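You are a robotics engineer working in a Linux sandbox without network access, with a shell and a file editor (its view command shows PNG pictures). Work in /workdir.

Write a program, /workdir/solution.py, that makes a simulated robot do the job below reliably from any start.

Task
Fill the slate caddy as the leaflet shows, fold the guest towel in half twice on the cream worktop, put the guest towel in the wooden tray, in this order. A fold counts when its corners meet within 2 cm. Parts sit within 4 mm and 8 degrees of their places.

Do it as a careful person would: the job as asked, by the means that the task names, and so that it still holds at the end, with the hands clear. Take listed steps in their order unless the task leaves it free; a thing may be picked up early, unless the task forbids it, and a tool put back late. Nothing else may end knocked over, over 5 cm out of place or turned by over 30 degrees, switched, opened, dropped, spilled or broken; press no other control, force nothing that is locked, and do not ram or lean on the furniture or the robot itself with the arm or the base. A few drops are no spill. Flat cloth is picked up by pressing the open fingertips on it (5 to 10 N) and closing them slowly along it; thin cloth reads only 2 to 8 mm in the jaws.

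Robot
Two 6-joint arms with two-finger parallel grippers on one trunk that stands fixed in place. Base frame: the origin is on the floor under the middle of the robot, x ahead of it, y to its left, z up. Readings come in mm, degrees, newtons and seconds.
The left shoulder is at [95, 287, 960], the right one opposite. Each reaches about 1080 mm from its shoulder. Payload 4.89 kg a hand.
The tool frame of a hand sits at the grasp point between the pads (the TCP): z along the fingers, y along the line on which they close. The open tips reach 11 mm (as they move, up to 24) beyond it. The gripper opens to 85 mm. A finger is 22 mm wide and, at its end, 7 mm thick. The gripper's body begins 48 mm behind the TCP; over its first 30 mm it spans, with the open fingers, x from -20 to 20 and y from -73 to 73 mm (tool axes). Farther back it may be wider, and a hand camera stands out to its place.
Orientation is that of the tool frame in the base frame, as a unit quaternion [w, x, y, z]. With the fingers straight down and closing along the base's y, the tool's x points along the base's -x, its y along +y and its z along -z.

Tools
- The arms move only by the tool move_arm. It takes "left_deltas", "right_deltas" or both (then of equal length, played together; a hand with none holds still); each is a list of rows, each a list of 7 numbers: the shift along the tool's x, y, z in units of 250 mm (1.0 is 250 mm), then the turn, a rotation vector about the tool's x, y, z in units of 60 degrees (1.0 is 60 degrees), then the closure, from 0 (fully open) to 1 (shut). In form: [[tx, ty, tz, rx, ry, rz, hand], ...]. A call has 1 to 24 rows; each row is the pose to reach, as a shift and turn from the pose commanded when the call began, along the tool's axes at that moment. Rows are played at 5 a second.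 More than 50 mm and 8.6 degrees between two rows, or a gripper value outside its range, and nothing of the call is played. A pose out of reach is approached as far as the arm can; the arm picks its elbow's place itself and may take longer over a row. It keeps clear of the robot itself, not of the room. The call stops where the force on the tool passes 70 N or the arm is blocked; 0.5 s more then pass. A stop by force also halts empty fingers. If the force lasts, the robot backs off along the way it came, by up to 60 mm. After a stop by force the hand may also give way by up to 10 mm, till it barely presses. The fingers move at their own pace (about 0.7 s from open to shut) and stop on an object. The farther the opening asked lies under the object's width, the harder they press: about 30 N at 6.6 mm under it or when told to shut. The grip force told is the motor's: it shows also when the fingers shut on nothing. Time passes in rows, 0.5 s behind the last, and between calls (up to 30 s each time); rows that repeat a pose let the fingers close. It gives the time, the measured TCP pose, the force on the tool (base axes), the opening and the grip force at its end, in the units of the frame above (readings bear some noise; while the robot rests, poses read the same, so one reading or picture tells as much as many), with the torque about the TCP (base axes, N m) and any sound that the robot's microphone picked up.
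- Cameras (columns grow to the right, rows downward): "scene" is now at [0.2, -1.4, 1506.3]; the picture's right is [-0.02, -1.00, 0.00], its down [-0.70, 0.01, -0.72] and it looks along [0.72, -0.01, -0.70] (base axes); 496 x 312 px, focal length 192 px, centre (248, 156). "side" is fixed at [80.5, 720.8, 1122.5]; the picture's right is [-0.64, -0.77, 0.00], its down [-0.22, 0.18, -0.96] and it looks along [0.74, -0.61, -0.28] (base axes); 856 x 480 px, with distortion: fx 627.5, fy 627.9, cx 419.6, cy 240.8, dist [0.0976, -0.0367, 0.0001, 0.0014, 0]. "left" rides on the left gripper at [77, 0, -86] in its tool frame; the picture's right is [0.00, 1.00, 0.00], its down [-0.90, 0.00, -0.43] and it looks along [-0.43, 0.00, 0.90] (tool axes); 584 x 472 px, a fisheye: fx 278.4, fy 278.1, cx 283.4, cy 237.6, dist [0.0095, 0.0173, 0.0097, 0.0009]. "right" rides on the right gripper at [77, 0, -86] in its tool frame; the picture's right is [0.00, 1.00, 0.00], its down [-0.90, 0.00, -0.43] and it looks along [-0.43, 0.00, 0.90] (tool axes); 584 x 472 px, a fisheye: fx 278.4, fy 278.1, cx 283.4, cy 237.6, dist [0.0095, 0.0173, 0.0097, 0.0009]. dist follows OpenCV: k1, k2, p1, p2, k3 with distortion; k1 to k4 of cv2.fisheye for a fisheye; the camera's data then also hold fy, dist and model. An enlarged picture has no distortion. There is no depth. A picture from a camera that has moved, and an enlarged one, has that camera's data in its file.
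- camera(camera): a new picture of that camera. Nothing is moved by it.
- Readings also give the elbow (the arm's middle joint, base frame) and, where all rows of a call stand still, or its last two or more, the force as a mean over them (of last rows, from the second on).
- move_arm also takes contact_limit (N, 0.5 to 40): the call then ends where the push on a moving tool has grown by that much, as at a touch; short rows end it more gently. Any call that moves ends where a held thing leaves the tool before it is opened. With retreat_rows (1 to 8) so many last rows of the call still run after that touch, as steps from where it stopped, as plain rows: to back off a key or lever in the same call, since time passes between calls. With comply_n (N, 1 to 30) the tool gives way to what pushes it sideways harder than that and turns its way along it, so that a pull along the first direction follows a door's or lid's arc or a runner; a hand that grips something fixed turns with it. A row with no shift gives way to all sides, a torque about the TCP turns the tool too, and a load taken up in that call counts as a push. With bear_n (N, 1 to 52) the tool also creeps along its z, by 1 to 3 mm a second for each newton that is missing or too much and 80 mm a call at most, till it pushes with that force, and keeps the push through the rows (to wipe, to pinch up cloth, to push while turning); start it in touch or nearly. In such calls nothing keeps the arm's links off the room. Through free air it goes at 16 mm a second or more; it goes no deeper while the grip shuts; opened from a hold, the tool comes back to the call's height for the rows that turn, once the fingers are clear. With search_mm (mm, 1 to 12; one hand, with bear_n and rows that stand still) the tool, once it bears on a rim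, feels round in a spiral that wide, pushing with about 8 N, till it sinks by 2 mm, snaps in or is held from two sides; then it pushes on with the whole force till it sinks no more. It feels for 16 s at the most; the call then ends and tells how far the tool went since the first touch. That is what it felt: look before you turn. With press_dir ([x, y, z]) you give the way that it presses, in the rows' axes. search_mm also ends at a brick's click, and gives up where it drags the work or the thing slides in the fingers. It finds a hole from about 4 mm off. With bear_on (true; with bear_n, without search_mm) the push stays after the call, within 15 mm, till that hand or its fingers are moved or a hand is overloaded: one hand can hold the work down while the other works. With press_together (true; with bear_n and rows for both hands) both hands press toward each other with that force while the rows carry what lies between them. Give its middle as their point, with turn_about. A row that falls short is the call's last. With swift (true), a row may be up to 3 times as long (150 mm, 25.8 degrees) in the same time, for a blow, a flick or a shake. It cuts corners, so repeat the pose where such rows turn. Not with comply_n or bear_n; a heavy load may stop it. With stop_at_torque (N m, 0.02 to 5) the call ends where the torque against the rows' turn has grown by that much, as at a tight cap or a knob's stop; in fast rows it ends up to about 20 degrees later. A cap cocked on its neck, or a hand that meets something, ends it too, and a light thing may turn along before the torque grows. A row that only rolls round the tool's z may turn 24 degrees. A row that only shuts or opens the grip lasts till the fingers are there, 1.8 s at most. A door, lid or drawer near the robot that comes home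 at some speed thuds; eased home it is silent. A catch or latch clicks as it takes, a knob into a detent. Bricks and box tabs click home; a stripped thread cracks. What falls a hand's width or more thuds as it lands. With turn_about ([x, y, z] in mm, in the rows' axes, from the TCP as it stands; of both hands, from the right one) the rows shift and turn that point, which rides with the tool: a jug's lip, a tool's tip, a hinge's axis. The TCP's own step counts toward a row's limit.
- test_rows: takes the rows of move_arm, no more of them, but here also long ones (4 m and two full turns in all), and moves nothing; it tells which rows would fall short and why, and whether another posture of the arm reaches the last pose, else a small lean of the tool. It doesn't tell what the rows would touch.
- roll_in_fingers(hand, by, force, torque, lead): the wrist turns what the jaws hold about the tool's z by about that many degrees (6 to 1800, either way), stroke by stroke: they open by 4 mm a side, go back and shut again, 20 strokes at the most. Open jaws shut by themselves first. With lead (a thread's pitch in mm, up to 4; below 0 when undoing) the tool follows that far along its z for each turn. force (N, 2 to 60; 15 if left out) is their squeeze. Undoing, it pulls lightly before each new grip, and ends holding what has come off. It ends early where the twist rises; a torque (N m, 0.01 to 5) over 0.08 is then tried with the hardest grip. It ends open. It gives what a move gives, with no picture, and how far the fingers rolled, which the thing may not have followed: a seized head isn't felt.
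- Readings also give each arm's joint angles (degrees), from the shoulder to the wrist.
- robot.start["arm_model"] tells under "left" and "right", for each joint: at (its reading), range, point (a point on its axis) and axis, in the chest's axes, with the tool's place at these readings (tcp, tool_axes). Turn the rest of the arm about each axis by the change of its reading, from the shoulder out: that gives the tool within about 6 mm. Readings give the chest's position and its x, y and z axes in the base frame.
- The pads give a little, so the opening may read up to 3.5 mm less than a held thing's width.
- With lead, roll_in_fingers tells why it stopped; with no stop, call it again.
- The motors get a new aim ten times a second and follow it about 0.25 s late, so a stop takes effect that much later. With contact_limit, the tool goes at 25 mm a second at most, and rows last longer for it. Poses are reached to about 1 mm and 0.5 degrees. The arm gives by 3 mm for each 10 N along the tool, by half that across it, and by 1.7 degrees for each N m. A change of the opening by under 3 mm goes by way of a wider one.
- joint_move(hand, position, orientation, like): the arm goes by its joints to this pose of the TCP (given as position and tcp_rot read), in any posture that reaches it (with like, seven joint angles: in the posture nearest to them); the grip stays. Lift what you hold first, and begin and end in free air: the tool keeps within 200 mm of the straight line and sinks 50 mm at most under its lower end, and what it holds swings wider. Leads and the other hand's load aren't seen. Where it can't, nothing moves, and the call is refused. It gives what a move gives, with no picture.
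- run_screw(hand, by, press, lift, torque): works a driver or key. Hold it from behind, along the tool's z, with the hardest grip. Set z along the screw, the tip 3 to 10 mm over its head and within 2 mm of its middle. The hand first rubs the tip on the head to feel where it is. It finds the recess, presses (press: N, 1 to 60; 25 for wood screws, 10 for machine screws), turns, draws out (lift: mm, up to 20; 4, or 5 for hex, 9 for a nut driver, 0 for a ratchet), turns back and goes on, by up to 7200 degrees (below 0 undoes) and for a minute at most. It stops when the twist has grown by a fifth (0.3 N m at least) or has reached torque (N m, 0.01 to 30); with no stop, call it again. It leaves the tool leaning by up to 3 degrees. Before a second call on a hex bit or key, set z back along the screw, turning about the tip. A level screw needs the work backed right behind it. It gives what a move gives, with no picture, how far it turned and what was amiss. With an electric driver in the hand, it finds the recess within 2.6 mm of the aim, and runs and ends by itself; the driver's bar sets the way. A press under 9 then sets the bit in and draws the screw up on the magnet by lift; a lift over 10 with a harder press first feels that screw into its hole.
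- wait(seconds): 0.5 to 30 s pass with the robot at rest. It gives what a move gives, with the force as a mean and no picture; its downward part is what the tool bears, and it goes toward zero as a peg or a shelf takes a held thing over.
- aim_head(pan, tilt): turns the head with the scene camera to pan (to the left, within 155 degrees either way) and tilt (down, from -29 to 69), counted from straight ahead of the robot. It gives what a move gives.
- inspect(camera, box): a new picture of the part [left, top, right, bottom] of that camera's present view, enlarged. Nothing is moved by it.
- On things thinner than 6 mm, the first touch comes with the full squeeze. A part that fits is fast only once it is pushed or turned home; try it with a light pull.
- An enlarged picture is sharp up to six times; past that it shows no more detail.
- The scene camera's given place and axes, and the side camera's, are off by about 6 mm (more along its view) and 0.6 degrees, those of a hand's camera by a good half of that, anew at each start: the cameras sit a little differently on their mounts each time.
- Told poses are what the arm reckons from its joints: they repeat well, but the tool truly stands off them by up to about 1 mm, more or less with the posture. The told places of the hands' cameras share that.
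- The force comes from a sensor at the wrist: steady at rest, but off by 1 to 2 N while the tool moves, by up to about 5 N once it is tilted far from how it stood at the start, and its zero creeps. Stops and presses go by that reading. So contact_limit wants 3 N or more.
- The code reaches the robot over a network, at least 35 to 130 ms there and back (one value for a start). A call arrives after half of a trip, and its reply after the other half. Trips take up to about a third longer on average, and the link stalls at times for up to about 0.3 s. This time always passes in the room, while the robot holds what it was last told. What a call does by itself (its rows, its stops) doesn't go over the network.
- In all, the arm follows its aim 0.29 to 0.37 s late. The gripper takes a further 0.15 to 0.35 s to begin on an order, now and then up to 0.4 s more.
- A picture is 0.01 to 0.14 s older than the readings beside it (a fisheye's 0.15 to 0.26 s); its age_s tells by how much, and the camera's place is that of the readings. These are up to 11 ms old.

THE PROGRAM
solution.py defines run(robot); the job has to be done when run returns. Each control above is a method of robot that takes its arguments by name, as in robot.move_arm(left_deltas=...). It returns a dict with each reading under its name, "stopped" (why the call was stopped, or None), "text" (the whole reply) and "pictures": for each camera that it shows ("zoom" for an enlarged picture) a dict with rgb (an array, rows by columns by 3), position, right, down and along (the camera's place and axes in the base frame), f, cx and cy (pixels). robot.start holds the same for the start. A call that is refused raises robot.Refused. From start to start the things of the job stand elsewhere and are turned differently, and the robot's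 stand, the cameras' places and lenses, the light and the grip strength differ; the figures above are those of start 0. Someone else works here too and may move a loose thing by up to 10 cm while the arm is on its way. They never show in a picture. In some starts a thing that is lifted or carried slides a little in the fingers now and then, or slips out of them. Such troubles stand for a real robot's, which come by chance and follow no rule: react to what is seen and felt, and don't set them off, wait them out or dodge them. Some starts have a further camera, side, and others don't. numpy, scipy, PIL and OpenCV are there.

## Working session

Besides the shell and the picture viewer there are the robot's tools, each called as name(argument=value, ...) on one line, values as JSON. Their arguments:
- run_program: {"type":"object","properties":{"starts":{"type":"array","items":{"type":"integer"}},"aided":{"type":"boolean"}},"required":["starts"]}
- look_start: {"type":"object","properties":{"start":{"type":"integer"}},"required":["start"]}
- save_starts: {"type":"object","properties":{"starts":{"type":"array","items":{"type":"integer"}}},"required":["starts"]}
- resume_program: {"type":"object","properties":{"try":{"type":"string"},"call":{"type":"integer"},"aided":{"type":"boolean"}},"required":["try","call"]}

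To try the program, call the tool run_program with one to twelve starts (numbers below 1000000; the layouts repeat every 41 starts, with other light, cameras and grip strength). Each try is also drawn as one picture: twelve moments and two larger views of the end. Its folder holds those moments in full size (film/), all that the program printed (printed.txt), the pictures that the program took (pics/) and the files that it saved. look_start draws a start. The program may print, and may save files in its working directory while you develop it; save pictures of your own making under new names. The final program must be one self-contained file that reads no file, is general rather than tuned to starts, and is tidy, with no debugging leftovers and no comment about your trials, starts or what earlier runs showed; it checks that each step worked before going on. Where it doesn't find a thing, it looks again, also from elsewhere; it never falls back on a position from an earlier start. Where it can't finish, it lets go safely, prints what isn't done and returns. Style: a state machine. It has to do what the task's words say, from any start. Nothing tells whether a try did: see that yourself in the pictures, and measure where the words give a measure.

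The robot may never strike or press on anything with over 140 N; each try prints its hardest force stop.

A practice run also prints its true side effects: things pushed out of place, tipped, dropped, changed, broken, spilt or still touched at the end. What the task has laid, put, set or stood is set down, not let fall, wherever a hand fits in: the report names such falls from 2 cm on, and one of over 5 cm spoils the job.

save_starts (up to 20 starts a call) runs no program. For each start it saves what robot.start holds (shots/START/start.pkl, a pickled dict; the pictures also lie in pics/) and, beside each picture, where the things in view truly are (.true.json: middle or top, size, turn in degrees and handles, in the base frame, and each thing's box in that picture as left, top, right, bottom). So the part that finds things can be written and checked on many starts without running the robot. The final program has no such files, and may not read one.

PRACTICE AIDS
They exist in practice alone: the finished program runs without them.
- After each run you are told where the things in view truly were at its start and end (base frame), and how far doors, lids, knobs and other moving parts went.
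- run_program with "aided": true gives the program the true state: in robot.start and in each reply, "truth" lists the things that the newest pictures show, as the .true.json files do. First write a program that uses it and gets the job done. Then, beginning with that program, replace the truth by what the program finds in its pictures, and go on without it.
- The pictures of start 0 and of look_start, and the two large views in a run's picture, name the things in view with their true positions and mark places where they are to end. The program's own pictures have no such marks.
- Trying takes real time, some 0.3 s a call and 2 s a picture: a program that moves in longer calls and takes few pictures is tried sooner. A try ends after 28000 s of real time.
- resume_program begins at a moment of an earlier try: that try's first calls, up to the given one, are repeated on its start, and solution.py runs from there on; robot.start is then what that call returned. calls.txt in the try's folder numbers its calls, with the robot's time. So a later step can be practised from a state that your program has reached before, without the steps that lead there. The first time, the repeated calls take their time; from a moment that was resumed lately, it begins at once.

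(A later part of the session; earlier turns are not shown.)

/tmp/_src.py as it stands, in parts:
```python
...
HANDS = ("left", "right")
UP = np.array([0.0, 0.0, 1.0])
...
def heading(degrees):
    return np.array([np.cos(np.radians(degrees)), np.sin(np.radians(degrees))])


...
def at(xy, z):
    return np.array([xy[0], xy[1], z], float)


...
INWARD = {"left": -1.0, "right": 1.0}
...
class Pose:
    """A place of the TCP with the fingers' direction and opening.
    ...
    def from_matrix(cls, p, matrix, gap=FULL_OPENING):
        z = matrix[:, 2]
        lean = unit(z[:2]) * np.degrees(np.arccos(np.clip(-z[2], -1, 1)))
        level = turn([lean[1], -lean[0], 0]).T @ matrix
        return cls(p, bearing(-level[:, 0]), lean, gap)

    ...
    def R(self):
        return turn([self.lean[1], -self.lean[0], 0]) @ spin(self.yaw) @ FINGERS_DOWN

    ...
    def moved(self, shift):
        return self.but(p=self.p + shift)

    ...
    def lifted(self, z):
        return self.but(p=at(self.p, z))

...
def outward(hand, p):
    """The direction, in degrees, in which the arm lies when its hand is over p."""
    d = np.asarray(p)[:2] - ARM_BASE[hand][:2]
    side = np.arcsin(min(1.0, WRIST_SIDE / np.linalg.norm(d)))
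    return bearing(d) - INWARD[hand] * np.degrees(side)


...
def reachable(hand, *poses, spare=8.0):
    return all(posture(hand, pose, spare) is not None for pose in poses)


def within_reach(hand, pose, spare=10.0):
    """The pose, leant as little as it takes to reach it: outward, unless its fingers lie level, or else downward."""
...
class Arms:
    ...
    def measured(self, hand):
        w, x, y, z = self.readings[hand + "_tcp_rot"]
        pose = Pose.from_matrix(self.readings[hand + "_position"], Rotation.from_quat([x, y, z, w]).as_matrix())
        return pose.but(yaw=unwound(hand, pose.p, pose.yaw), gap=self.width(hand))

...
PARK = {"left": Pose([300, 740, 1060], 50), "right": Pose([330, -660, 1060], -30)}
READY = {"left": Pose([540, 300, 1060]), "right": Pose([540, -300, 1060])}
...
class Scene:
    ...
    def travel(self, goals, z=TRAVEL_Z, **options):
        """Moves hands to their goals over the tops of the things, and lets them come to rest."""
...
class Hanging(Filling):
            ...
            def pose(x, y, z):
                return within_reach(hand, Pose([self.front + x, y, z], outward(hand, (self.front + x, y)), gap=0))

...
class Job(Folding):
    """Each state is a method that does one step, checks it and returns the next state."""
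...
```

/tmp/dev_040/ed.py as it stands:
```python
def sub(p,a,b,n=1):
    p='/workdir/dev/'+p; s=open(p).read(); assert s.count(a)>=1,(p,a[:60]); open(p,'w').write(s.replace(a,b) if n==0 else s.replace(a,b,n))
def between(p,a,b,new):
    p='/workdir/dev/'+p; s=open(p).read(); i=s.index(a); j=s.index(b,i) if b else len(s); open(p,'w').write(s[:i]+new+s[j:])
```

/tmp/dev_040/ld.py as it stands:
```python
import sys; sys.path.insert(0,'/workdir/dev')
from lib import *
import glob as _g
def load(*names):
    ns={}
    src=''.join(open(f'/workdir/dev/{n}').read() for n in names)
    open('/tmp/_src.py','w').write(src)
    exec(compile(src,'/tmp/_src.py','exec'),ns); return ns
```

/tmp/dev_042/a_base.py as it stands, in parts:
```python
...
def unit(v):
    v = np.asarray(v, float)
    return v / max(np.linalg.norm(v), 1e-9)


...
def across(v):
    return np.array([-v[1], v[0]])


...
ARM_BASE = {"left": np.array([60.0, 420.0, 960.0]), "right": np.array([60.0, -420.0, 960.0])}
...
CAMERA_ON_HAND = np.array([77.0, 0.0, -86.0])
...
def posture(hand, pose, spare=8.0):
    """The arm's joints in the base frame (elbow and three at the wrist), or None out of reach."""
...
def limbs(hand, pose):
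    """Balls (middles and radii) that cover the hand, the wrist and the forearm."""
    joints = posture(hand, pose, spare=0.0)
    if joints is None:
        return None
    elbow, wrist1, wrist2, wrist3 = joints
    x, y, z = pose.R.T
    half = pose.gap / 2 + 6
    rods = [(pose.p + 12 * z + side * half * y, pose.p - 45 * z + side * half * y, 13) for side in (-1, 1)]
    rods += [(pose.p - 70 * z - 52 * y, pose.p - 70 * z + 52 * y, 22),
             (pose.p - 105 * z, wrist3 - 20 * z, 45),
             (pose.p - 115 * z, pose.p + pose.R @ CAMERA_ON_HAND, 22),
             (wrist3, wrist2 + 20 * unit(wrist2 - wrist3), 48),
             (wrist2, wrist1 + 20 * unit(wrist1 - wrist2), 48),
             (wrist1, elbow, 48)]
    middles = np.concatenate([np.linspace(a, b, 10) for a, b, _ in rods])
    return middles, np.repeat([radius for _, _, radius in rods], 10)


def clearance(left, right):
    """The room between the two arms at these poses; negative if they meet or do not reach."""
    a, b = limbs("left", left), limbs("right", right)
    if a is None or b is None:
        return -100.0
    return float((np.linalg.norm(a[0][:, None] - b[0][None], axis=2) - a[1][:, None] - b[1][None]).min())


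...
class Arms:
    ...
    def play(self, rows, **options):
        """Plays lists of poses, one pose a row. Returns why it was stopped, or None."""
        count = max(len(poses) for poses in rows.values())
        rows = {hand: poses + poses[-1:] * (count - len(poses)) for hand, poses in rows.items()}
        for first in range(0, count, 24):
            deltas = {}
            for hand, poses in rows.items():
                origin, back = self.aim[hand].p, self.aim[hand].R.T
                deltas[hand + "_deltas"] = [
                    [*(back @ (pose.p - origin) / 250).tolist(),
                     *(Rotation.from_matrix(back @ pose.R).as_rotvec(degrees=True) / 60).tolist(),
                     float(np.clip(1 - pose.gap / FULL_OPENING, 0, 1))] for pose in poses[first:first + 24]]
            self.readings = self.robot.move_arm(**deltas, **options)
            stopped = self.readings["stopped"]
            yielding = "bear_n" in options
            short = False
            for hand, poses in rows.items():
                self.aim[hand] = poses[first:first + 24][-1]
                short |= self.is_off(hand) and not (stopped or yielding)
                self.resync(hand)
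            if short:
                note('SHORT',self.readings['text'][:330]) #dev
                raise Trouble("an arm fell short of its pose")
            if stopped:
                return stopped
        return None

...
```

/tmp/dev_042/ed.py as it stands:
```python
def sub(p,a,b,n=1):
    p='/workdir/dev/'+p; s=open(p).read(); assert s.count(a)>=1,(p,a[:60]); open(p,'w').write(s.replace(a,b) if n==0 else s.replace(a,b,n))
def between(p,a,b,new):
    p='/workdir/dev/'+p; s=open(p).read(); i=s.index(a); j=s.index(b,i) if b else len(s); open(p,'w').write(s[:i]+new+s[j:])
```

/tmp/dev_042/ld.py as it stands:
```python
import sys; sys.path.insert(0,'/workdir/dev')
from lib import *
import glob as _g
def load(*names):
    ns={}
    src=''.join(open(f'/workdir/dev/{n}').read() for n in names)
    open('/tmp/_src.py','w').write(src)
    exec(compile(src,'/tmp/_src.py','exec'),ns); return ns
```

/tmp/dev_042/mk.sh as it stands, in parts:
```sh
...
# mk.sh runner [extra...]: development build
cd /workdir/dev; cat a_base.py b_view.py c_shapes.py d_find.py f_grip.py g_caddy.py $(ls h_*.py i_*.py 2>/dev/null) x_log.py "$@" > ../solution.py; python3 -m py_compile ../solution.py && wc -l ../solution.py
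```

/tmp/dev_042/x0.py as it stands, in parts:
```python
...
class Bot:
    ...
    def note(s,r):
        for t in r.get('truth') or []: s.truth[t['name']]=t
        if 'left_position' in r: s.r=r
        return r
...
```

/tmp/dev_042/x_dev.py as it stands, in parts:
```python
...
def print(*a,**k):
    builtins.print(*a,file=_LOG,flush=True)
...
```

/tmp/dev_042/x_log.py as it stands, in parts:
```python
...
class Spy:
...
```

```bash
cd /workdir; cp -r dev /tmp/dev_045; cat dev/r_towel.py dev/r_all.py dev/mk.sh; cd dev; python3 - <<'E'
from ed import *
sub('a_base.py',"note('SHORT',self.readings['text'][:330]) #dev","note('SHORT',[l for l in self.readings['text'].split('\\n') if not l.startswith(('chest','head','t:')) and not any(k in l for k in ('_ft_','_force','_rot','_grip_w'))]) #dev")
E
grep -n "STATE fold_across" ../runs/045_start{19,36,49,51}/log.txt; grep -n "STATE take_flap\|STATE drop" ../runs/045_start41/log.txt | head -5
```

```text
STOP=('check_caddy',); T_MAX=520
def run(robot):
    global S
    S=Spy(robot); J=Job(S); S.job=J
    J.choose_part=J.pick_towel; J.read_leaflet=J.note_parts=lambda v:None; Job.part=None
    J.run(); note('end',time.time()-S.t0)

STOP=(); T_MAX=1100
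def run(robot):
    global S
    S=Spy(robot); J=Job(S); S.job=J
    J.run(); note('end',time.time()-S.t0)
#!/bin/bash
# mk.sh runner [extra...]: development build
cd /workdir/dev; cat a_base.py b_view.py c_shapes.py d_find.py f_grip.py g_caddy.py $(ls h_*.py i_*.py 2>/dev/null) x_log.py "$@" > ../solution.py; python3 -m py_compile ../solution.py && wc -l ../solution.py
../runs/045_start19/log.txt:228:[303 504s] STATE fold_across
../runs/045_start36/log.txt:225:[269 436s] STATE fold_across
../runs/045_start49/log.txt:195:[235 410s] STATE fold_across
../runs/045_start51/log.txt:194:[231 389s] STATE fold_across
175:[207 294s] STATE drop_towel
201:[256 376s] STATE take_flap
210:[272 400s] STATE take_flap
212:[277 408s] STATE drop_towel
234:[279 410s] STATE drop_towel
```

```bash
cd /workdir/dev; cat > r_probe.py <<'E'

STOP=('recover',); T_MAX=1500
def run(robot):
    global S
    S=Spy(robot); J=Job(S); S.job=J
    J.run()
    for hand in HANDS:
        back=J.arms.measured(hand).R.T
        for name,d in (('up',UP),('down',-UP),('+x',(1,0,0)),('-x',(-1,0,0)),('+y',(0,1,0)),('-y',(0,-1,0))):
            rows=[[*(back@np.array(d,float)*k*20/250).tolist(),0,0,0,1.0] for k in (1,2,3)]
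            r=S.test_rows(**{hand+'_deltas':rows})
            note(hand,name,r['text'][:400].replace('\n',' | '), [k for k in r if k!='text'])
E
./mk.sh r_probe.py
```

```text
2736 ../solution.py
```

resume_program(try="045_start49", call=235, aided=true)

```text
start 49: the program ran to its end; ended at 439 s after 24 calls; force stops 0; side effects: hk towel is still touched; picture: runs/046_start49/film.png
truly, at the start (base frame, mm): slate caddy middle [722.0, 284.0, 753.0], turned -3.0 degrees; mini shampoo middle [871.0, 163.0, 780.0], turned 110.0 degrees; mini conditioner middle [799.0, 482.0, 780.0], turned -150.0 degrees; mini lotion middle [747.0, 456.0, 780.0], turned 162.0 degrees; mini shower gel middle [934.0, 459.0, 780.0], turned -119.0 degrees; guest soap middle [822.0, 331.0, 770.0], turned -175.0 degrees; dental kit middle [866.0, 266.0, 782.0], turned 25.0 degrees; guest towel middle [822.0, -31.0, 762.0], its own corners [[892.0, 26.0, 743.0], [769.0, -35.0, 743.0], [716.0, -103.0, 746.0], [917.0, -21.0, 748.0]], 25% lying open; cream worktop top [955.0, 0.0, 740.0], turned -90.0 degrees; towel tray top [770.0, -335.0, 746.0], turned -90.0 degrees; wooden tray middle [770.0, -335.0, 751.0], turned -90.0 degrees
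truly, at the end (base frame, mm): slate caddy middle [722.0, 284.0, 753.0], turned -3.0 degrees; mini shampoo middle [716.0, 174.0, 786.0], turned 61.0 degrees; mini conditioner middle [717.0, 218.0, 786.0], turned 132.0 degrees; mini lotion middle [721.0, 262.0, 786.0], turned -171.0 degrees; mini shower gel middle [724.0, 306.0, 786.0], turned -63.0 degrees; guest soap middle [725.0, 349.0, 776.0], turned -4.0 degrees; dental kit middle [728.0, 395.0, 788.0], turned 177.0 degrees; guest towel middle [669.0, 4.0, 760.0], its own corners [[580.0, 81.0, 746.0], [579.0, 76.0, 732.0], [579.0, 78.0, 804.0], [576.0, 64.0, 797.0]], 26% lying open; cream worktop top [955.0, 0.0, 740.0], turned -90.0 degrees; towel tray top [770.0, -335.0, 746.0], turned -90.0 degrees; leaflet middle [1072.0, 123.0, 873.0], turned -109.0 degrees; wooden tray middle [770.0, -335.0, 751.0], turned -90.0 degrees
fold_across: an arm fell short of its pose
```

resume_program(try="045_start41", call=277, aided=true)

```text
start 41: the program ran to its end; ended at 413 s after 16 calls; force stops 0; side effects: hk towel is still touched; picture: runs/047_start41/film.png
truly, at the start (base frame, mm): slate caddy middle [807.0, 306.0, 753.0], turned -85.0 degrees; mini shampoo middle [830.0, 526.0, 780.0], turned 172.0 degrees; mini conditioner middle [709.0, 460.0, 780.0], turned 136.0 degrees; mini lotion middle [757.0, 576.0, 780.0], turned -74.0 degrees; mini shower gel middle [936.0, 408.0, 780.0], turned 3.0 degrees; guest soap middle [857.0, 432.0, 770.0], turned -27.0 degrees; dental kit middle [928.0, 143.0, 782.0], turned -108.0 degrees; guest towel middle [853.0, -72.0, 762.0], its own corners [[858.0, 17.0, 743.0], [818.0, -114.0, 743.0], [831.0, -202.0, 752.0], [909.0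, -4.0, 744.0]], 25% lying open; cream worktop top [1005.0, 0.0, 740.0], turned -90.0 degrees; towel tray top [820.0, -335.0, 746.0], turned -90.0 degrees; wooden tray middle [820.0, -335.0, 751.0], turned -90.0 degrees
truly, at the end (base frame, mm): slate caddy middle [806.0, 307.0, 753.0], turned -84.0 degrees; mini shampoo middle [696.0, 296.0, 786.0], turned 163.0 degrees; mini conditioner middle [741.0, 301.0, 786.0], turned 127.0 degrees; mini lotion middle [784.0, 304.0, 786.0], turned -98.0 degrees; mini shower gel middle [828.0, 309.0, 786.0], turned -6.0 degrees; guest soap middle [871.0, 313.0, 776.0], turned -85.0 degrees; dental kit middle [917.0, 319.0, 788.0], turned -85.0 degrees; guest towel middle [744.0, -123.0, 1023.0], its own corners [[761.0, -56.0, 786.0], [716.0, -145.0, 1014.0], [710.0, -160.0, 1258.0], [702.0, -58.0, 894.0]], 12% lying open; cream worktop top [1005.0, 0.0, 740.0], turned -90.0 degrees; towel tray top [820.0, -335.0, 746.0], turned -90.0 degrees; wooden tray middle [820.0, -335.0, 751.0], turned -90.0 degrees
drop_towel: an arm fell short of its pose
```

```bash
cd /workdir; grep -E "SHORT|\] (left|right) " runs/046_start49/log.txt | cut -c1-1100; echo; grep -E "SHORT|\] (left|right) " runs/047_start41/log.txt | cut -c1-1100
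```

```text
[247 437s] SHORT [left_position: [571.2, 64.8, 797.3] left_joint angles: [35.2, 69.9, 0.0, 107.6, 262.8, 124.7, 72.4] left_elbow: [381.8, 185.1, 1106.1] right_position: [738.7, 18.4, 821.7] right_joint angles: [30.9, 66.6, 0.0, 33.6, 83.1, 116.0, 35.0] right_elbow: [391.1, -214.1, 1128.9] right hand out of reach, approached as far as the arm can: row 11 (row 11: the arm would meet the other arm; short by 9.0 mm and 2.0 degrees) left joints allow a turn about the tool's z of: [240.0, -100.0] right joints allow a turn about the tool's z of: [140.0, -210.0]]
[248 437s] left up every row is in reach [stopped every row is in reach truth pictures]
[249 437s] left down every row is in reach [stopped every row is in reach truth pictures]
[250 437s] left +x every row is in reach [stopped every row is in reach truth pictures]
[251 437s] left -x left hand would fall short: row 1, 2, 3 (row 1: the arm would meet the other arm; short by 15.0 mm and 0.0 degrees; no clear posture reaches the last pose from here; it does with the tool turned by [0.0, -14.0, -5.0] degrees about the base axes) [stopped left hand would fall short truth pictures]
[252 437s] left +y every row is in reach [stopped every row is in reach truth pictures]
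[253 437s] left -y left hand would fall short: row 1, 2, 3 (row 1: the arm would meet the other arm; short by 16.0 mm and 0.0 degrees; no clear posture reaches the last pose from here; it does with the tool turned by [-1.0, -6.0, -14.0] degrees about the base axes) [stopped left hand would fall short truth pictures]
[254 437s] right up every row is in reach [stopped every row is in reach truth pictures]
[255 437s] right down right hand would fall short: row 1, 2, 3 (row 1: the arm would meet the other arm; short by 4.0 mm and 0.0 degrees; no clear posture reaches the last pose from here; it does with the tool turned by [15.0, 0.0, 0.0] degrees about the base axes) [stopped right hand would fall short truth pictures]
[256 437s] right +x right hand would fall short: row 1, 2, 3 (row 1: the arm would meet the other arm; short by 12.0 mm and 0.0 degrees; no clear posture reaches the last pose from here; it does with the tool turned by [30.0, 0.0, 0.0] degrees about the base axes) [stopped right hand would fall short truth pictures]
[257 437s] right -x every row is in reach [stopped every row is in reach truth pictures]
[258 437s] right +y right hand would fall short: row 1, 2, 3 (row 1: the arm would meet the other arm; short by 19.0 mm and 0.0 degrees; no clear posture reaches the last pose from here; it does with the tool turned by [11.0, -9.0, 5.0] degrees about the base axes) [stopped right hand would fall short truth pictures]
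[259 437s] right -y every row is in reach [stopped every row is in reach truth pictures]

[281 412s] SHORT [left_position: [603.5, -200.4, 1075.3] left_joint angles: [51.5, 41.7, 0.0, 76.5, 172.6, 135.7, 26.6] left_elbow: [230.8, 194.1, 1277.1] left hand out of reach, approached as far as the arm can: row 1 (row 1: the arm would meet the other arm; short by 7.0 mm and 0.0 degrees) right_position: [719.7, -149.8, 1254.6] right_joint angles: [11.4, 39.0, 0.0, 19.3, 58.1, 89.8, -35.1] right_elbow: [321.1, -360.0, 1290.1] left joints allow a turn about the tool's z of: [200.0, -140.0]]
[282 412s] left up left hand would fall short: row 1, 2, 3 (row 1: the arm would meet the other arm; short by 20.0 mm and 0.0 degrees; no clear posture reaches the last pose from here; it does with the tool turned by [-6.0, 0.0, -14.0] degrees about the base axes) [stopped left hand would fall short truth pictures]
[283 412s] left down every row is in reach [stopped every row is in reach truth pictures]
[284 412s] left +x every row is in reach [stopped every row is in reach truth pictures]
[285 412s] left -x left hand would fall short: row 1, 2, 3 (row 1: the arm would meet the other arm; short by 20.0 mm and 0.0 degrees; no clear posture reaches the last pose from here; it does with the tool turned by [0.0, -15.0, 0.0] degrees about the base axes) [stopped left hand would fall short truth pictures]
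[286 412s] left +y every row is in reach [stopped every row is in reach truth pictures]
[287 412s] left -y left hand would fall short: row 1, 2, 3 (row 1: the arm would meet the other arm; short by 20.0 mm and 0.0 degrees; no clear posture reaches the last pose from here; it does with the tool turned by [-6.0, 0.0, -14.0] degrees about the base axes) [stopped left hand would fall short truth pictures]
[288 412s] right up right hand would fall short: row 1, 2, 3 (row 1: the arm would meet the other arm; short by 20.0 mm and 0.0 degrees; no clear posture reaches the last pose from here; it does with the tool turned by [22.0, -21.0, 0.0] degrees about the base axes) [stopped right hand would fall short truth pictures]
[289 412s] right down every row is in reach [stopped every row is in reach truth pictures]
[290 412s] right +x right hand would fall short: row 1, 2, 3 (row 1: the arm would meet the other arm; short by 20.0 mm and 0.0 degrees; no clear posture reaches the last pose from here; it does with the tool turned by [22.0, -21.0, 0.0] degrees about the base axes) [stopped right hand would fall short truth pictures]
[291 412s] right -x every row is in reach [stopped every row is in reach truth pictures]
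[292 412s] right +y right hand would fall short: row 1, 2, 3 (row 1: the arm would meet the other arm; short by 20.0 mm and 0.0 degrees; no clear posture reaches the last pose from here; it does with the tool turned by [22.0, -21.0, 0.0] degrees about the base axes) [stopped right hand would fall short truth pictures]
[293 412s] right -y every row is in reach [stopped every row is in reach truth pictures]
```

```bash
cd /workdir/dev; cat > r_clear.py <<'E'

STOP=(); T_MAX=1500
def run(robot):
    global S
    import re
    S=Spy(robot); J=Job(S); S.job=J
    J.travel(READY,z=1000)
    rng=np.random.default_rng(1); out=[]
    def rows(hand,poses):
        a=J.arms.aim[hand]; back=a.R.T
        return [[*(back@(p.p-a.p)/250).tolist(),*(Rotation.from_matrix(back@p.R).as_rotvec(degrees=True)/60).tolist(),float(1-p.gap/85)] for p in poses]
    n=0
    while n<260:
        kind=rng.choice(['f2','f2s','hang','park'],p=[.35,.15,.35,.15]); X=rng.choice([595,645])
        near,far=HANDS if rng.random()<0.7 else HANDS[::-1]
        try:
            if kind=='f2':
                y=rng.uniform(-40,190); bow=rng.uniform(0,40)
                P={near:within_reach(near,Pose([X-26,y,rng.uniform(766,800)],90,(86,0),0),0),far:within_reach(far,Pose([X+145,y-48,rng.uniform(789,830)],0,(0,-bow),0))}
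            elif kind=='f2s':
                y=rng.uniform(-300,-60)
                P={near:within_reach(near,Pose([X-28,y,743],-90,(86,0),0),0),far:within_reach(far,Pose([X+160,y+18,775],0,(0,7),0))}
            elif kind=='park':
                y=rng.uniform(-330,-200); near,far=HANDS
                P={near:within_reach(near,Pose([X-68,y,rng.uniform(743,880)],-90,(86,0),44),0),far:PARK[far] if rng.random()<.5 else READY[far].lifted(900)}
            else:
                hold,free=far,near; top=np.array([X+75,20 if hold=='left' else rng.uniform(-150,-60),1255])
                way=rng.uniform(0,30)*INWARD[free]; ah=heading(way)
                P={hold:within_reach(hold,Pose(top,outward(hold,top),gap=0)),free:Pose(at(top[:2]-rng.uniform(110,200)*ah+rng.uniform(-50,50,2),rng.uniform(1000,1180)),way,67*ah,46)}
        except Trouble: continue
        offs=[120]+list(np.arange(60,-50,-5.0))
        seq={h:[P[h].moved([0,-INWARD[h]*o,0]) for o in offs] for h in HANDS}
        if kind=='park': seq['right']=[P['right']]*len(offs)
        ok=[reachable('left',a,spare=2) and reachable('right',b,spare=2) for a,b in zip(seq['left'],seq['right'])]
        if not all(ok[:6]): continue
        m=ok.index(False) if False in ok else len(ok)
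        seq={h:s[:m] for h,s in seq.items()}
        try: r=S.test_rows(**{h+'_deltas':rows(h,seq[h]) for h in HANDS})
        except Exception as e: note('refused',e); n+=1; continue
        n+=1
        out.append(dict(kind=kind,near=near,text=r['text'],seq={h:[vars(p) for p in s] for h,s in seq.items()}))
    pickle.dump(out,open('clear.pkl','wb'))
E
./mk.sh r_clear.py
```

```text
2766 ../solution.py
```

run_program(starts=[0], aided=true)

```text
start 0: the program ran to its end; ended at 47 s after 261 calls; force stops 0; side effects: none; picture: runs/048_start0/film.png
truly, at the start (base frame, mm): slate caddy middle [807.0, 306.0, 753.0], turned -85.0 degrees; mini shampoo middle [830.0, 526.0, 780.0], turned 172.0 degrees; mini conditioner middle [709.0, 460.0, 780.0], turned 136.0 degrees; mini lotion middle [757.0, 576.0, 780.0], turned -74.0 degrees; mini shower gel middle [936.0, 408.0, 780.0], turned 3.0 degrees; guest soap middle [857.0, 432.0, 770.0], turned -27.0 degrees; dental kit middle [928.0, 143.0, 782.0], turned -108.0 degrees; guest towel middle [853.0, -72.0, 762.0], its own corners [[858.0, 17.0, 743.0], [818.0, -114.0, 743.0], [831.0, -202.0, 752.0], [909.0, -4.0, 744.0]], 25% lying open; cream worktop top [1005.0, 0.0, 740.0], turned -90.0 degrees; towel tray top [820.0, -335.0, 746.0], turned -90.0 degrees
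truly, at the end (base frame, mm): slate caddy middle [807.0, 306.0, 753.0], turned -85.0 degrees; mini shampoo middle [830.0, 526.0, 780.0], turned 172.0 degrees; mini conditioner middle [709.0, 460.0, 780.0], turned 136.0 degrees; mini lotion middle [757.0, 576.0, 780.0], turned -74.0 degrees; mini shower gel middle [936.0, 408.0, 780.0], turned 3.0 degrees; guest soap middle [857.0, 432.0, 770.0], turned -27.0 degrees; dental kit middle [928.0, 143.0, 782.0], turned -108.0 degrees; guest towel middle [853.0, -72.0, 762.0], its own corners [[858.0, 17.0, 743.0], [818.0, -114.0, 743.0], [831.0, -202.0, 752.0], [909.0, -4.0, 744.0]], 25% lying open; cream worktop top [1005.0, 0.0, 740.0], turned -90.0 degrees; towel tray top [820.0, -335.0, 746.0], turned -90.0 degrees; wooden tray middle [820.0, -335.0, 751.0], turned -90.0 degrees
```

```bash
cd /workdir; cat > /tmp/cl.py <<'E'
import pickle,re,sys
from ld import load
G=load('a_base.py'); globals().update(G if isinstance(G,dict) else vars(G))
D=pickle.load(open('/workdir/runs/048_start0/clear.pkl','rb'))
from collections import Counter
print(Counter((d['kind'],d['near'],re.sub(r'[\d.]+','',(re.findall(r'\(row \d+: ([^;]*)',d['text']) or ['ok'])[0])) for d in D))
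def parts(hand,pose):
    elbow,w1,w2,w3=posture(hand,pose,0.0)
    n=at(across(heading(outward(hand,w3))),0)*INWARD[hand]
    sh=ARM_BASE[hand]
    x,y,z=pose.R.T
    return dict(upper=(sh+138*n,elbow+138*n),elb=(elbow+138*n,elbow),fore=(elbow,w1),w12=(w1,w2),w23=(w2,w3),hand=(w3,pose.p-60*z),cam=(pose.p-115*z,pose.p+pose.R@CAMERA_ON_HAND))
def sd(a,b): return cdist(np.linspace(*a,25),np.linspace(*b,25)).min()
for d in D:
    m=re.findall(r'\(row (\d+): the arm would meet the other arm; short by ([\d.]+)',d['text'])
    if not m: continue
    k=min(int(a) for a,b in m)-1
    if k<2: continue
    L,R=(Pose(**d['seq'][h][k-1]) for h in HANDS)
    A,B=parts('left',L),parts('right',R)
    ds=sorted((sd(A[a],B[b]),a,b) for a in A for b in B)
    print(d['kind'],d['near'][0],k,f"old {clearance(L,R):.0f}",' '.join(f'{a}-{b} {x:.0f}' for x,a,b in ds[:3]))
E
dev/py /tmp/cl.py | sort | awk 'NR%2==0 || NR<3' | head -70
```

```text
Counter({(np.str_('hang'), 'left', 'ok'): 84, (np.str_('park'), 'left', 'ok'): 44, (np.str_('hang'), 'right', 'ok'): 40, (np.str_('f2'), 'right', 'ok'): 31, (np.str_('f2s'), 'left', 'ok'): 29, (np.str_('f2'), 'left', 'ok'): 17, (np.str_('hang'), 'left', 'the arm would meet the other arm'): 7, (np.str_('f2'), 'left', 'the arm would meet the other arm'): 4, (np.str_('park'), 'left', 'the arm would meet the other arm'): 3, (np.str_('hang'), 'right', 'the arm would meet the other arm'): 1})
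f2 l 14 old 84 hand-cam 177 elb-elb 178 elb-upper 178
f2 l 20 old 105 elb-upper 173 upper-upper 173 elb-elb 174
hang l 13 old 186 hand-upper 157 w23-upper 157 hand-elb 160
hang l 18 old 167 hand-upper 157 w23-upper 157 hand-elb 165
hang l 19 old 175 hand-upper 146 w23-upper 146 hand-elb 162
hang l 22 old 164 hand-upper 157 w23-upper 157 hand-elb 166
park l 13 old 309 hand-upper 142 w23-upper 142 w12-upper 210
park l 18 old 311 hand-upper 144 w23-upper 144 w12-upper 214
```

```bash
cd /workdir/dev; python3 - <<'E'
from ed import *
sub('a_base.py','''    """Balls (middles and radii) that cover the hand, the wrist and the forearm."""''','''    """Balls (middles and radii) that cover the upper arm, the hand, the wrist and the forearm."""''')
sub('a_base.py','''    rods = [(pose.p + 12 * z + side * half * y, pose.p - 45 * z + side * half * y, 13) for side in (-1, 1)]
''','''    aside = 138 * unit(wrist2 - wrist1)
    rods = [(ARM_BASE[hand] + aside, elbow + aside, 92)]
    rods += [(pose.p + 12 * z + side * half * y, pose.p - 45 * z + side * half * y, 13) for side in (-1, 1)]
''')
E
cd ..; dev/py /tmp/cl.py | sort | tail -16; cat /tmp/fr.py; dev/py /tmp/fr.py
```

```text
Counter({(np.str_('hang'), 'left', 'ok'): 84, (np.str_('park'), 'left', 'ok'): 44, (np.str_('hang'), 'right', 'ok'): 40, (np.str_('f2'), 'right', 'ok'): 31, (np.str_('f2s'), 'left', 'ok'): 29, (np.str_('f2'), 'left', 'ok'): 17, (np.str_('hang'), 'left', 'the arm would meet the other arm'): 7, (np.str_('f2'), 'left', 'the arm would meet the other arm'): 4, (np.str_('park'), 'left', 'the arm would meet the other arm'): 3, (np.str_('hang'), 'right', 'the arm would meet the other arm'): 1})
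f2 l 14 old -6 hand-cam 177 elb-elb 178 elb-upper 178
f2 l 19 old -6 elb-elb 178 elb-upper 178 upper-elb 178
f2 l 20 old -10 elb-upper 173 upper-upper 173 elb-elb 174
f2 l 22 old -9 elb-elb 175 elb-upper 175 upper-elb 175
hang l 13 old 15 hand-upper 157 w23-upper 157 hand-elb 160
hang l 16 old 8 hand-elb 153 hand-upper 153 w23-elb 153
hang l 18 old -1 hand-upper 147 w23-upper 147 hand-elb 169
hang l 18 old 10 hand-upper 157 w23-upper 157 hand-elb 165
hang l 19 old 4 hand-upper 146 w23-upper 146 hand-elb 162
hang l 21 old 12 hand-upper 159 w23-upper 159 hand-elb 167
hang l 22 old 9 hand-upper 157 w23-upper 157 hand-elb 166
hang r 19 old 6 elb-hand 143 upper-hand 143 elb-w23 148
park l 13 old -10 hand-upper 142 w23-upper 142 w12-upper 210
park l 16 old -6 hand-upper 145 w23-upper 145 w12-upper 223
park l 18 old -7 hand-upper 144 w23-upper 144 w12-upper 214
from vv import *
import re
class Fake: pass
for f in sorted(glob.glob('/workdir/shots/*/pics/000_scene.true.json'),key=lambda f:int(f.split('/')[3]))[:41]:
    import json; T={t['name']:t for t in (lambda d:d if isinstance(d,list) else d['things'])(json.load(open(f)))}
    J=Folding.__new__(Folding); J.caddy,J.tray,J.leaflet,J.worktop=Caddy(),Tray(),Leaflet(),Worktop()
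    J.parts=[mkthing(n) for n in ('dental kit','soap','shower gel','lotion','conditioner','shampoo')]; J.seated=list(J.parts)
    if 'slate caddy' not in T or 'towel tray' not in T: print('skip',f); continue
    c=T['slate caddy']; t=T['towel tray']; tc=t.get('centre') or t.get('top')
    J.caddy.rest(c['centre'][:2],spin(c['yaw']+90)); J.tray.rest(tc[:2],spin(0)); J.worktop.put_front(tc[0]-175); J.settle_seated()
    s=Fake(); s.corners={'left':np.array([J.front-23,J.fold_y+136]),'right':np.array([J.front-23,J.fold_y-136])}; s.away=np.array([1.,0]); s.along=np.array([0,1.]); J.sheet=s
    ch=[(*h,b) for h in (HANDS,HANDS[::-1]) for b in (36,24,12,0)]; r=[J.fold_merit(*c)-140 for c in ch]
    k=max(range(8),key=lambda k:r[k])
    print(f.split('/')[3],round(J.fold_y),ch[k][0],ch[k][2],np.round(r).astype(int))
0 -59 left 12 [-22  -6  -2  -3  -6  -7  -8  -9]
1 -159 left 24 [ -7  -1  -2  -3 -20 -21 -22 -23]
2 -59 left 12 [-22  -6  -2  -3  -6  -7  -8  -9]
3 -159 left 24 [ -7  -1  -2  -3 -20 -21 -22 -23]
4 -59 left 12 [-41 -25  -2  -3 -12 -13 -14 -15]
5 -9 left 12 [-17  -6  -4  -5  -6  -7  -8  -9]
6 -59 left 12 [-22  -6  -2  -3  -6  -7  -8  -9]
7 -9 left 12 [-17  -6  -4  -5  -6  -7  -8  -9]
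8 -59 left 12 [-41 -25  -2  -3 -12 -13 -14 -15]
9 -59 left 12 [-41 -25  -2  -3 -12 -13 -14 -15]
10 -59 left 12 [-41 -25  -2  -3 -12 -13 -14 -15]
11 -159 left 24 [-16  -1  -2  -3 -14 -15 -16 -17]
12 -59 left 12 [-22  -6  -2  -3  -6  -7  -8  -9]
13 41 right 36 [-4 -5 -6 -7  0 -1 -2 -3]
14 -159 left 24 [ -7  -1  -2  -3 -20 -21 -22 -23]
15 -159 left 24 [ -7  -1  -2  -3 -20 -21 -22 -23]
16 41 right 36 [-4 -5 -6 -7  0 -1 -2 -3]
17 41 right 36 [-4 -5 -6 -7  0 -1 -2 -3]
18 -159 left 24 [ -7  -1  -2  -3 -20 -21 -22 -23]
19 -109 left 24 [-43  -1  -2  -3 -16 -17 -18 -19]
20 -159 left 24 [ -7  -1  -2  -3 -20 -21 -22 -23]
21 -59 left 12 [-22  -6  -2  -3  -6  -7  -8  -9]
22 -159 left 24 [ -7  -1  -2  -3 -20 -21 -22 -23]
23 41 right 36 [-4 -5 -6 -7  0 -1 -2 -3]
24 -159 left 24 [ -7  -1  -2  -3 -20 -21 -22 -23]
25 -159 left 24 [ -7  -1  -2  -3 -20 -21 -22 -23]
26 -159 left 24 [ -7  -1  -2  -3 -20 -21 -22 -23]
27 -159 left 24 [ -7  -1  -2  -3 -20 -21 -22 -23]
28 -59 left 12 [-41 -25  -2  -3 -12 -13 -14 -15]
29 -159 left 24 [ -7  -1  -2  -3 -20 -21 -22 -23]
30 -159 left 24 [ -7  -1  -2  -3 -20 -21 -22 -23]
31 -159 left 24 [ -7  -1  -2  -3 -20 -21 -22 -23]
32 -159 left 24 [ -7  -1  -2  -3 -20 -21 -22 -23]
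33 -109 left 12 [-29  -6  -2  -3 -10 -11 -12 -13]
34 41 right 36 [-4 -5 -6 -7  0 -1 -2 -3]
35 -59 left 12 [-41 -25  -2  -3 -12 -13 -14 -15]
36 -9 left 12 [-17  -6  -4  -5  -6  -7  -8  -9]
37 -159 left 24 [ -7  -1  -2  -3 -20 -21 -22 -23]
38 -159 left 24 [ -7  -1  -2  -3 -20 -21 -22 -23]
39 -159 left 24 [ -7  -1  -2  -3 -20 -21 -22 -23]
40 -9 left 12 [-17  -6  -4  -5  -6  -7  -8  -9]
```

```bash
cd /workdir; cat dev/folds.py; python3 dev/folds.py 045; grep -h "near .* bow" runs/045_*/log.txt; for s in 53 24 39 5 17 55; do echo == $s; sed -n '/STATE fold_across/,/STATE \(stow\|fold_anew\)/p' runs/045_start$s/log.txt | cut -c1-200 | head -16; done
```

```text
# folds.py run: true corner gaps at each stage
import sys,re,glob,numpy as np
for f in sorted(glob.glob(f'/workdir/runs/{sys.argv[1]}*/log.txt')):
    out=[]; st=''
    for l in open(f):
        if 'STATE' in l: st=l.split()[-1]
        m=re.search(r'towel (sheet|held down|laid|down) (\[\[.*\]\]) open (\S+)',l)
        if '] ears' in l: out.append('\n   ears '+l.split('ears')[1].strip())
        if m and m[1]=='sheet':
            C=np.array(eval(m[2].replace(' ',',')),float)
            if float(m[3])>0.38:
                prs=[(0,1),(3,2)]; d=[(C[a]-C[b])*(1 if C[a][2]>C[b][2] else -1) for a,b in prs]; d=d if C[0][1]>C[3][1] else d[::-1]
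                out.append('F1 '+' '.join(f'({x[0]:.0f},{x[1]:.0f})' for x in d))
            else:
                C=C[np.argsort(C[:,2])]; D=C-C[0]
                out.append(('T ' if st=='check_tray' else 'F2 ')+''.join(f'({x[0]:.0f},{x[1]:.0f})' for x in D[1:])+f' z{D[3,2]:.0f} max{max(np.hypot(*(a-b)[:2]) for a in C for b in C):.0f}')
    print(f.split('/')[-2],' | '.join(out))
045_start17 F1 (0,4) (-4,8) | F1 (0,4) (-5,8) | F2 (0,4)(1,6)(-1,-2) z22 max8 | T (2,3)(2,2)(-4,-9) z18 max13
045_start19 F1 (7,3) (-6,9) | F1 (6,4) (-8,9)
045_start24 F1 (2,2) (-1,5) | F1 (2,2) (-3,5) | F2 (2,2)(0,4)(0,0) z22 max4 | T (3,2)(-2,-1)(-5,-9) z21 max14
045_start36 F1 (2,4) (-2,6) | F1 (1,5) (-5,7)
045_start39 F1 (3,2) (-1,6) | F1 (3,2) (-2,6) | F2 (3,2)(-1,1)(-5,-6) z21 max11 | T (5,2)(0,0)(-9,-12) z17 max20
045_start41 
045_start44 
045_start49 F1 (4,5) (-3,8) | F1 (0,6) (-3,8)
045_start5 F1 (2,2) (-3,6) | F1 (1,3) (-4,6) | F2 (1,3)(-2,3)(-4,-6) z23 max10 | T (1,-2)(-6,-4)(-11,-18) z18 max21
045_start51 F1 (4,5) (-1,8) | F1 (2,5) (-2,8)
045_start53 F1 (3,6) (-3,10) | F1 (3,5) (-4,10) | F2 (-37,-40)(6,5)(-26,-29) z8 max62
045_start55 F1 (-1,2) (0,5) | F1 (-1,2) (0,4) | F2 (-1,2)(5,7)(-3,-5) z21 max14 | T (-2,-2)(5,4)(-2,-9) z17 max15
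[240 396s] near right bow 36 -2.00 86.0
[303 504s] near left bow 36 0.00 86.0
[293 473s] near left bow 36 0.00 86.0
[269 436s] near left bow 36 -2.00 82.0
[242 367s] near left bow 36 0.00 86.0
[235 410s] near left bow 36 0.00 86.0
[233 378s] near left bow 36 -2.00 82.0
[231 389s] near left bow 36 0.00 86.0
[216 354s] near left bow 36 0.00 86.0
[233 387s] near left bow 36 0.00 86.0
== 53
[216 354s] STATE fold_across
[216 354s] near left bow 36 0.00 86.0
[221 368s] clamp l [618, -196, 744] F[1.9, 2.2, 3.2] w4.8 r [803, -198, 791] F[-0.1, -0.4, 0.2] w43.9
[221 368s] clamped c3[-5 1 2]
[223 373s] pinch l [618, -196, 745] F[2.6, 1.8, 2.3] w4.8 r [802, -180, 768] F[-2.5, -3.7, 10.0] w12.4
[225 377s] top l [619, -61, 854] F[1.2, 1.4, -0.7] w4.3 r [794, -74, 856] F[0.2, -0.5, -0.1] w12.4
[225 377s]     towel top [[631 74 747] [628 68 738] [627 -63 869] [621 -61 856]] open 0.30 top 869.0
[225 377s] lying corner [620.0 78.5] [[591.9 73.4 742.0] [[-0.77 -0.64 0.00] [0.79 -0.62 0.00]] [14 38]]
[226 381s] down l [596, 65, 766] F[5.1, -8.5, 1.6] w4.3 r [695, -66, 790] F[-3.2, 9.9, 1.4] w12.4
[227 381s]     towel down [[645 117 749] [639 112 742] [616 76 765] [597 65 765]] open 0.31 top 787.0
[231 392s] STATE check_fold
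[236 401s] track caddy 1.00 e[2.05 0.84 0.00] y-0.3
[237 401s]     towel sheet [[644 120 749] [638 115 742] [601 75 744] [612 86 750]] open 0.33 top 783.0
[237 401s] sheet [[605.0 145.4] [597.4 -44.8]] [[832.4 38.5] [714.6 -113.6]] w [190.3 192.4] l [251.3 135.9] skew -2.29 rough 20.2
[237 401s] STATE fold_anew
== 24
[293 473s] STATE fold_across
[293 473s] near left bow 36 0.00 86.0
[298 487s] clamp l [568, -289, 743] F[2.0, 2.3, -1.0] w5.5 r [753, -289, 789] F[0.0, -0.3, -0.8] w44.4
[298 487s] clamped c1[-8 2 3]
[300 491s] pinch l [568, -289, 744] F[2.6, 2.4, -1.2] w5.5 r [753, -270, 768] F[-1.0, -1.1, 9.5] w12.9
[302 495s] top l [567, -158, 855] F[1.7, 2.5, -2.7] w5.2 r [743, -168, 856] F[-0.6, 0.1, 0.1] w12.9
[302 495s]     towel top [[573 -159 871] [570 -156 861] [575 -22 749] [573 -23 742]] open 0.30 top 871.0
[302 495s] lying corner [567.3 -20.3] [[571.3 -22.8 742.0] [[-0.08 -1.00 0.00] [1.00 0.07 0.00]] [78 34]]
[303 499s] down l [572, -28, 766] F[2.3, 1.7, -2.5] w5.2 r [745, -58, 789] F[-0.4, -0.4, -0.6] w13.3
[304 499s]     towel down [[578 -11 767] [574 -25 765] [576 -20 745] [574 -22 739]] open 0.25 top 784.0
[308 509s] STATE check_fold
[313 518s] track caddy 1.00 e[1.26 0.03 0.00] y0.1
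[314 518s]     towel sheet [[573 -22 762] [573 -18 752] [575 -20 746] [573 -22 740]] open 0.27 top 776.0
[314 518s] sheet [[569.5 -15.5] [563.3 -154.7]] [[773.6 -21.4] [761.8 -164.4]] w [139.3 143.5] l [204.2 198.8] skew -2.56 rough 0.73
[314 518s] STATE stow_towel
== 39
[242 367s] STATE fold_across
[242 367s] near left bow 36 0.00 86.0
[247 380s] clamp l [567, -290, 744] F[2.2, -3.2, 4.4] w5.2 r [755, -290, 790] F[-0.1, 0.0, 0.7] w43.9
[247 380s] clamped c3[-6 1 6]
[249 385s] pinch l [567, -290, 745] F[3.3, -3.4, 4.4] w5.2 r [754, -271, 768] F[0.2, -1.6, 11.7] w10.8
[251 389s] top l [567, -158, 855] F[2.0, -3.7, 2.9] w4.8 r [746, -170, 857] F[0.2, 0.1, 0.9] w10.4
[251 389s]     towel top [[577 -21 747] [575 -23 739] [576 -159 868] [572 -157 858]] open 0.31 top 868.0
[251 389s] lying corner [568.5 -20.8] [[570.7 -21.0 742.0] [[-0.04 -1.00 0.00] [1.00 -0.02 0.00]] [82 150]]
[252 393s] down l [569, -27, 765] F[3.5, -4.2, 3.5] w4.4 r [740, -73, 789] F[-4.3, 3.1, 1.1] w4.8
[253 393s]     towel down [[578 -16 743] [576 -18 736] [577 -10 765] [574 -24 763]] open 0.26 top 784.0
[257 403s] STATE check_fold
[262 412s] track caddy 1.00 e[0.53 -0.34 0.00] y-0.4
[263 412s]     towel sheet [[578 -15 748] [575 -17 739] [570 -23 760] [574 -16 754]] open 0.27 top 771.0
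[263 412s] sheet [[570.7 -12.5] [560.2 -156.2]] [[774.4 -26.6] [757.4 -164.7]] w [144.0 139.2] l [204.2 197.3] skew -4.18 rough 0.59
[263 412s] STATE stow_towel
== 5
[233 378s] STATE fold_across
[233 378s] near left bow 36 -2.00 82.0
[238 392s] clamp l [568, -139, 743] F[3.3, 0.9, 4.4] w5.5 r [754, -140, 790] F[0.2, -0.3, -0.5] w44.4
[238 392s] clamped c3[-8 2 4]
[240 397s] pinch l [568, -139, 744] F[3.2, 1.2, 3.3] w5.5 r [754, -123, 768] F[0.0, -3.2, 12.7] w13.7
[242 401s] top l [570, -7, 855] F[2.7, 0.7, 1.3] w5.2 r [746, -18, 856] F[0.2, -0.5, -0.3] w13.7
[242 401s]     towel top [[578 127 747] [577 124 739] [580 -9 871] [574 -6 860]] open 0.31 top 871.0
[242 401s] lying corner [571.1 130.2] None
[243 405s] down l [571, 125, 766] F[3.5, 0.4, 2.4] w5.2 r [741, 82, 788] F[-1.8, 1.2, 1.4] w14.1
[244 405s]     towel down [[579 136 744] [578 133 738] [582 143 765] [575 127 764]] open 0.25 top 784.0
[249 422s] STATE check_fold
[254 431s] track caddy 0.99 e[0.98 -0.55 0.00] y0.1
[255 431s]     towel sheet [[578 136 748] [577 133 739] [573 127 762] [575 136 755]] open 0.27 top 774.0
[255 431s] sheet [[574.2 144.0] [559.9 -4.22]] [[771.7 124.6] [758.8 -15.7]] w [148.9 140.9] l [198.5 199.3] skew -5.50 rough 0.53
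[255 431s] STATE stow_towel
== 17
[240 396s] STATE fold_across
[240 396s] near right bow 36 -2.00 86.0
[246 414s] clamp l [754, -96, 790] F[-0.4, -0.2, -0.4] w44.0 r [568, -99, 744] F[-1.2, -3.3, 3.1] w4.8
[246 414s] clamped c3[-3 1 4]
[248 418s] pinch l [754, -80, 767] F[-2.4, -1.8, 11.7] w12.8 r [568, -99, 745] F[-1.9, -3.1, 1.4] w4.8
[250 422s] top l [746, 27, 855] F[-0.6, -0.8, -0.1] w12.8 r [568, 36, 854] F[-2.6, -4.0, -0.9] w4.5
[250 422s]     towel top [[576 172 745] [576 168 739] [579 35 867] [572 37 854]] open 0.31 top 867.0
[250 422s] lying corner [569.2 175.7] [[576.6 174.3 742.0] [[-0.31 -0.95 0.00] [1.00 -0.04 0.00]] [18 150]]
[251 426s] down l [744, 120, 789] F[-1.7, 0.4, 1.2] w7.2 r [575, 169, 766] F[-1.7, -4.1, -0.4] w4.5
[252 426s]     towel down [[577 175 744] [577 171 738] [585 184 766] [579 166 765]] open 0.26 top 794.0
[256 437s] STATE check_fold
[261 446s] track caddy 1.00 e[-0.07 0.52 0.00] y0.3
[262 446s]     towel sheet [[576 175 746] [576 171 739] [575 169 761] [577 177 754]] open 0.27 top 776.0
[262 446s] sheet [[571.4 182.8] [563.7 32.0]] [[774.6 171.5] [759.5 27.1]] w [150.9 145.3] l [203.5 195.9] skew -2.94 rough 0.60
[262 446s] STATE stow_towel
== 55
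[233 387s] STATE fold_across
[233 387s] near left bow 36 0.00 86.0
[238 401s] clamp l [567, -289, 743] F[1.5, 1.1, 3.5] w4.8 r [749, -292, 792] F[0.2, 0.0, 0.2] w43.9
[238 401s] clamped c3[-8 2 6]
[240 405s] pinch l [567, -289, 744] F[1.9, 1.1, 2.2] w4.8 r [749, -275, 769] F[0.0, -3.6, 10.4] w4.8
[242 408s] top l [571, -157, 855] F[1.4, 0.7, 0.5] w4.8 r [745, -173, 856] F[0.1, -0.2, 0.1] w4.8
[242 408s]     towel top [[573 -22 746] [574 -24 738] [579 -158 868] [578 -156 860]] open 0.32 top 868.0
[242 408s] lying corner [572.0 -18.9] [[571.0 -19.8 742.0] [[-0.01 -1.00 0.00] [1.00 -0.01 0.00]] [82 150]]
[243 413s] down l [575, -25, 766] F[1.9, -0.2, 1.0] w4.4 r [741, -69, 789] F[-0.8, 0.0, 2.6] w4.8
[244 413s]     towel down [[574 -21 743] [575 -23 736] [582 -8 766] [580 -21 764]] open 0.26 top 781.0
[248 424s] STATE check_fold
[253 433s] track caddy 0.96 e[1.00 0.76 0.00] y-0.1
[254 433s]     towel sheet [[573 -21 746] [574 -23 738] [571 -28 759] [579 -16 754]] open 0.27 top 768.0
[254 433s] sheet [[570.5 -11.4] [565.8 -159.6]] [[774.5 -23.3] [755.7 -164.4]] w [148.2 142.4] l [204.3 190.0] skew -1.84 rough 1.80
[254 433s] STATE stow_towel
```

```bash
cd /workdir; dev/py dev/tags.py '045_start*' down,sheet2,in 6 300 && echo ok; cat dev/tags.py
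```

```text
24
ok
# tags.py run[,run..] tag[,tag..] cols width [crop]: montage of kept views
from vv import *
ims=[]; cols,w=int(sys.argv[3]),int(sys.argv[4]); crop=float(sys.argv[5]) if len(sys.argv)>5 else 1
for r in sys.argv[1].split(','):
  for dd in sorted(glob.glob(f'/workdir/runs/{r}')):
    for f in sorted(glob.glob(dd+'/v*.pkl')):
        d=pickle.load(open(f,'rb'))
        if d['tag'] in sys.argv[2].split(','):
            im=d['view']['rgb']; m=int(im.shape[1]*(1-crop)/2); im=im[:,m:im.shape[1]-m]
            im=cv2.resize(im,(w,int(w*312/496/crop)),interpolation=cv2.INTER_CUBIC); im=np.clip(im*(215/np.percentile(im,95)),0,255).astype(np.uint8)
            cv2.putText(im,dd.split('start')[-1]+' '+d['tag'],(3,14),0,0.5,(255,0,0),1,cv2.LINE_AA); ims.append(im)
ims+=[ims[0]*0]*(-len(ims)%cols)
cv2.imwrite('/workdir/out/m.png',np.vstack([np.hstack(ims[i:i+cols]) for i in range(0,len(ims),cols)])[...,::-1]); print(len(ims))
```

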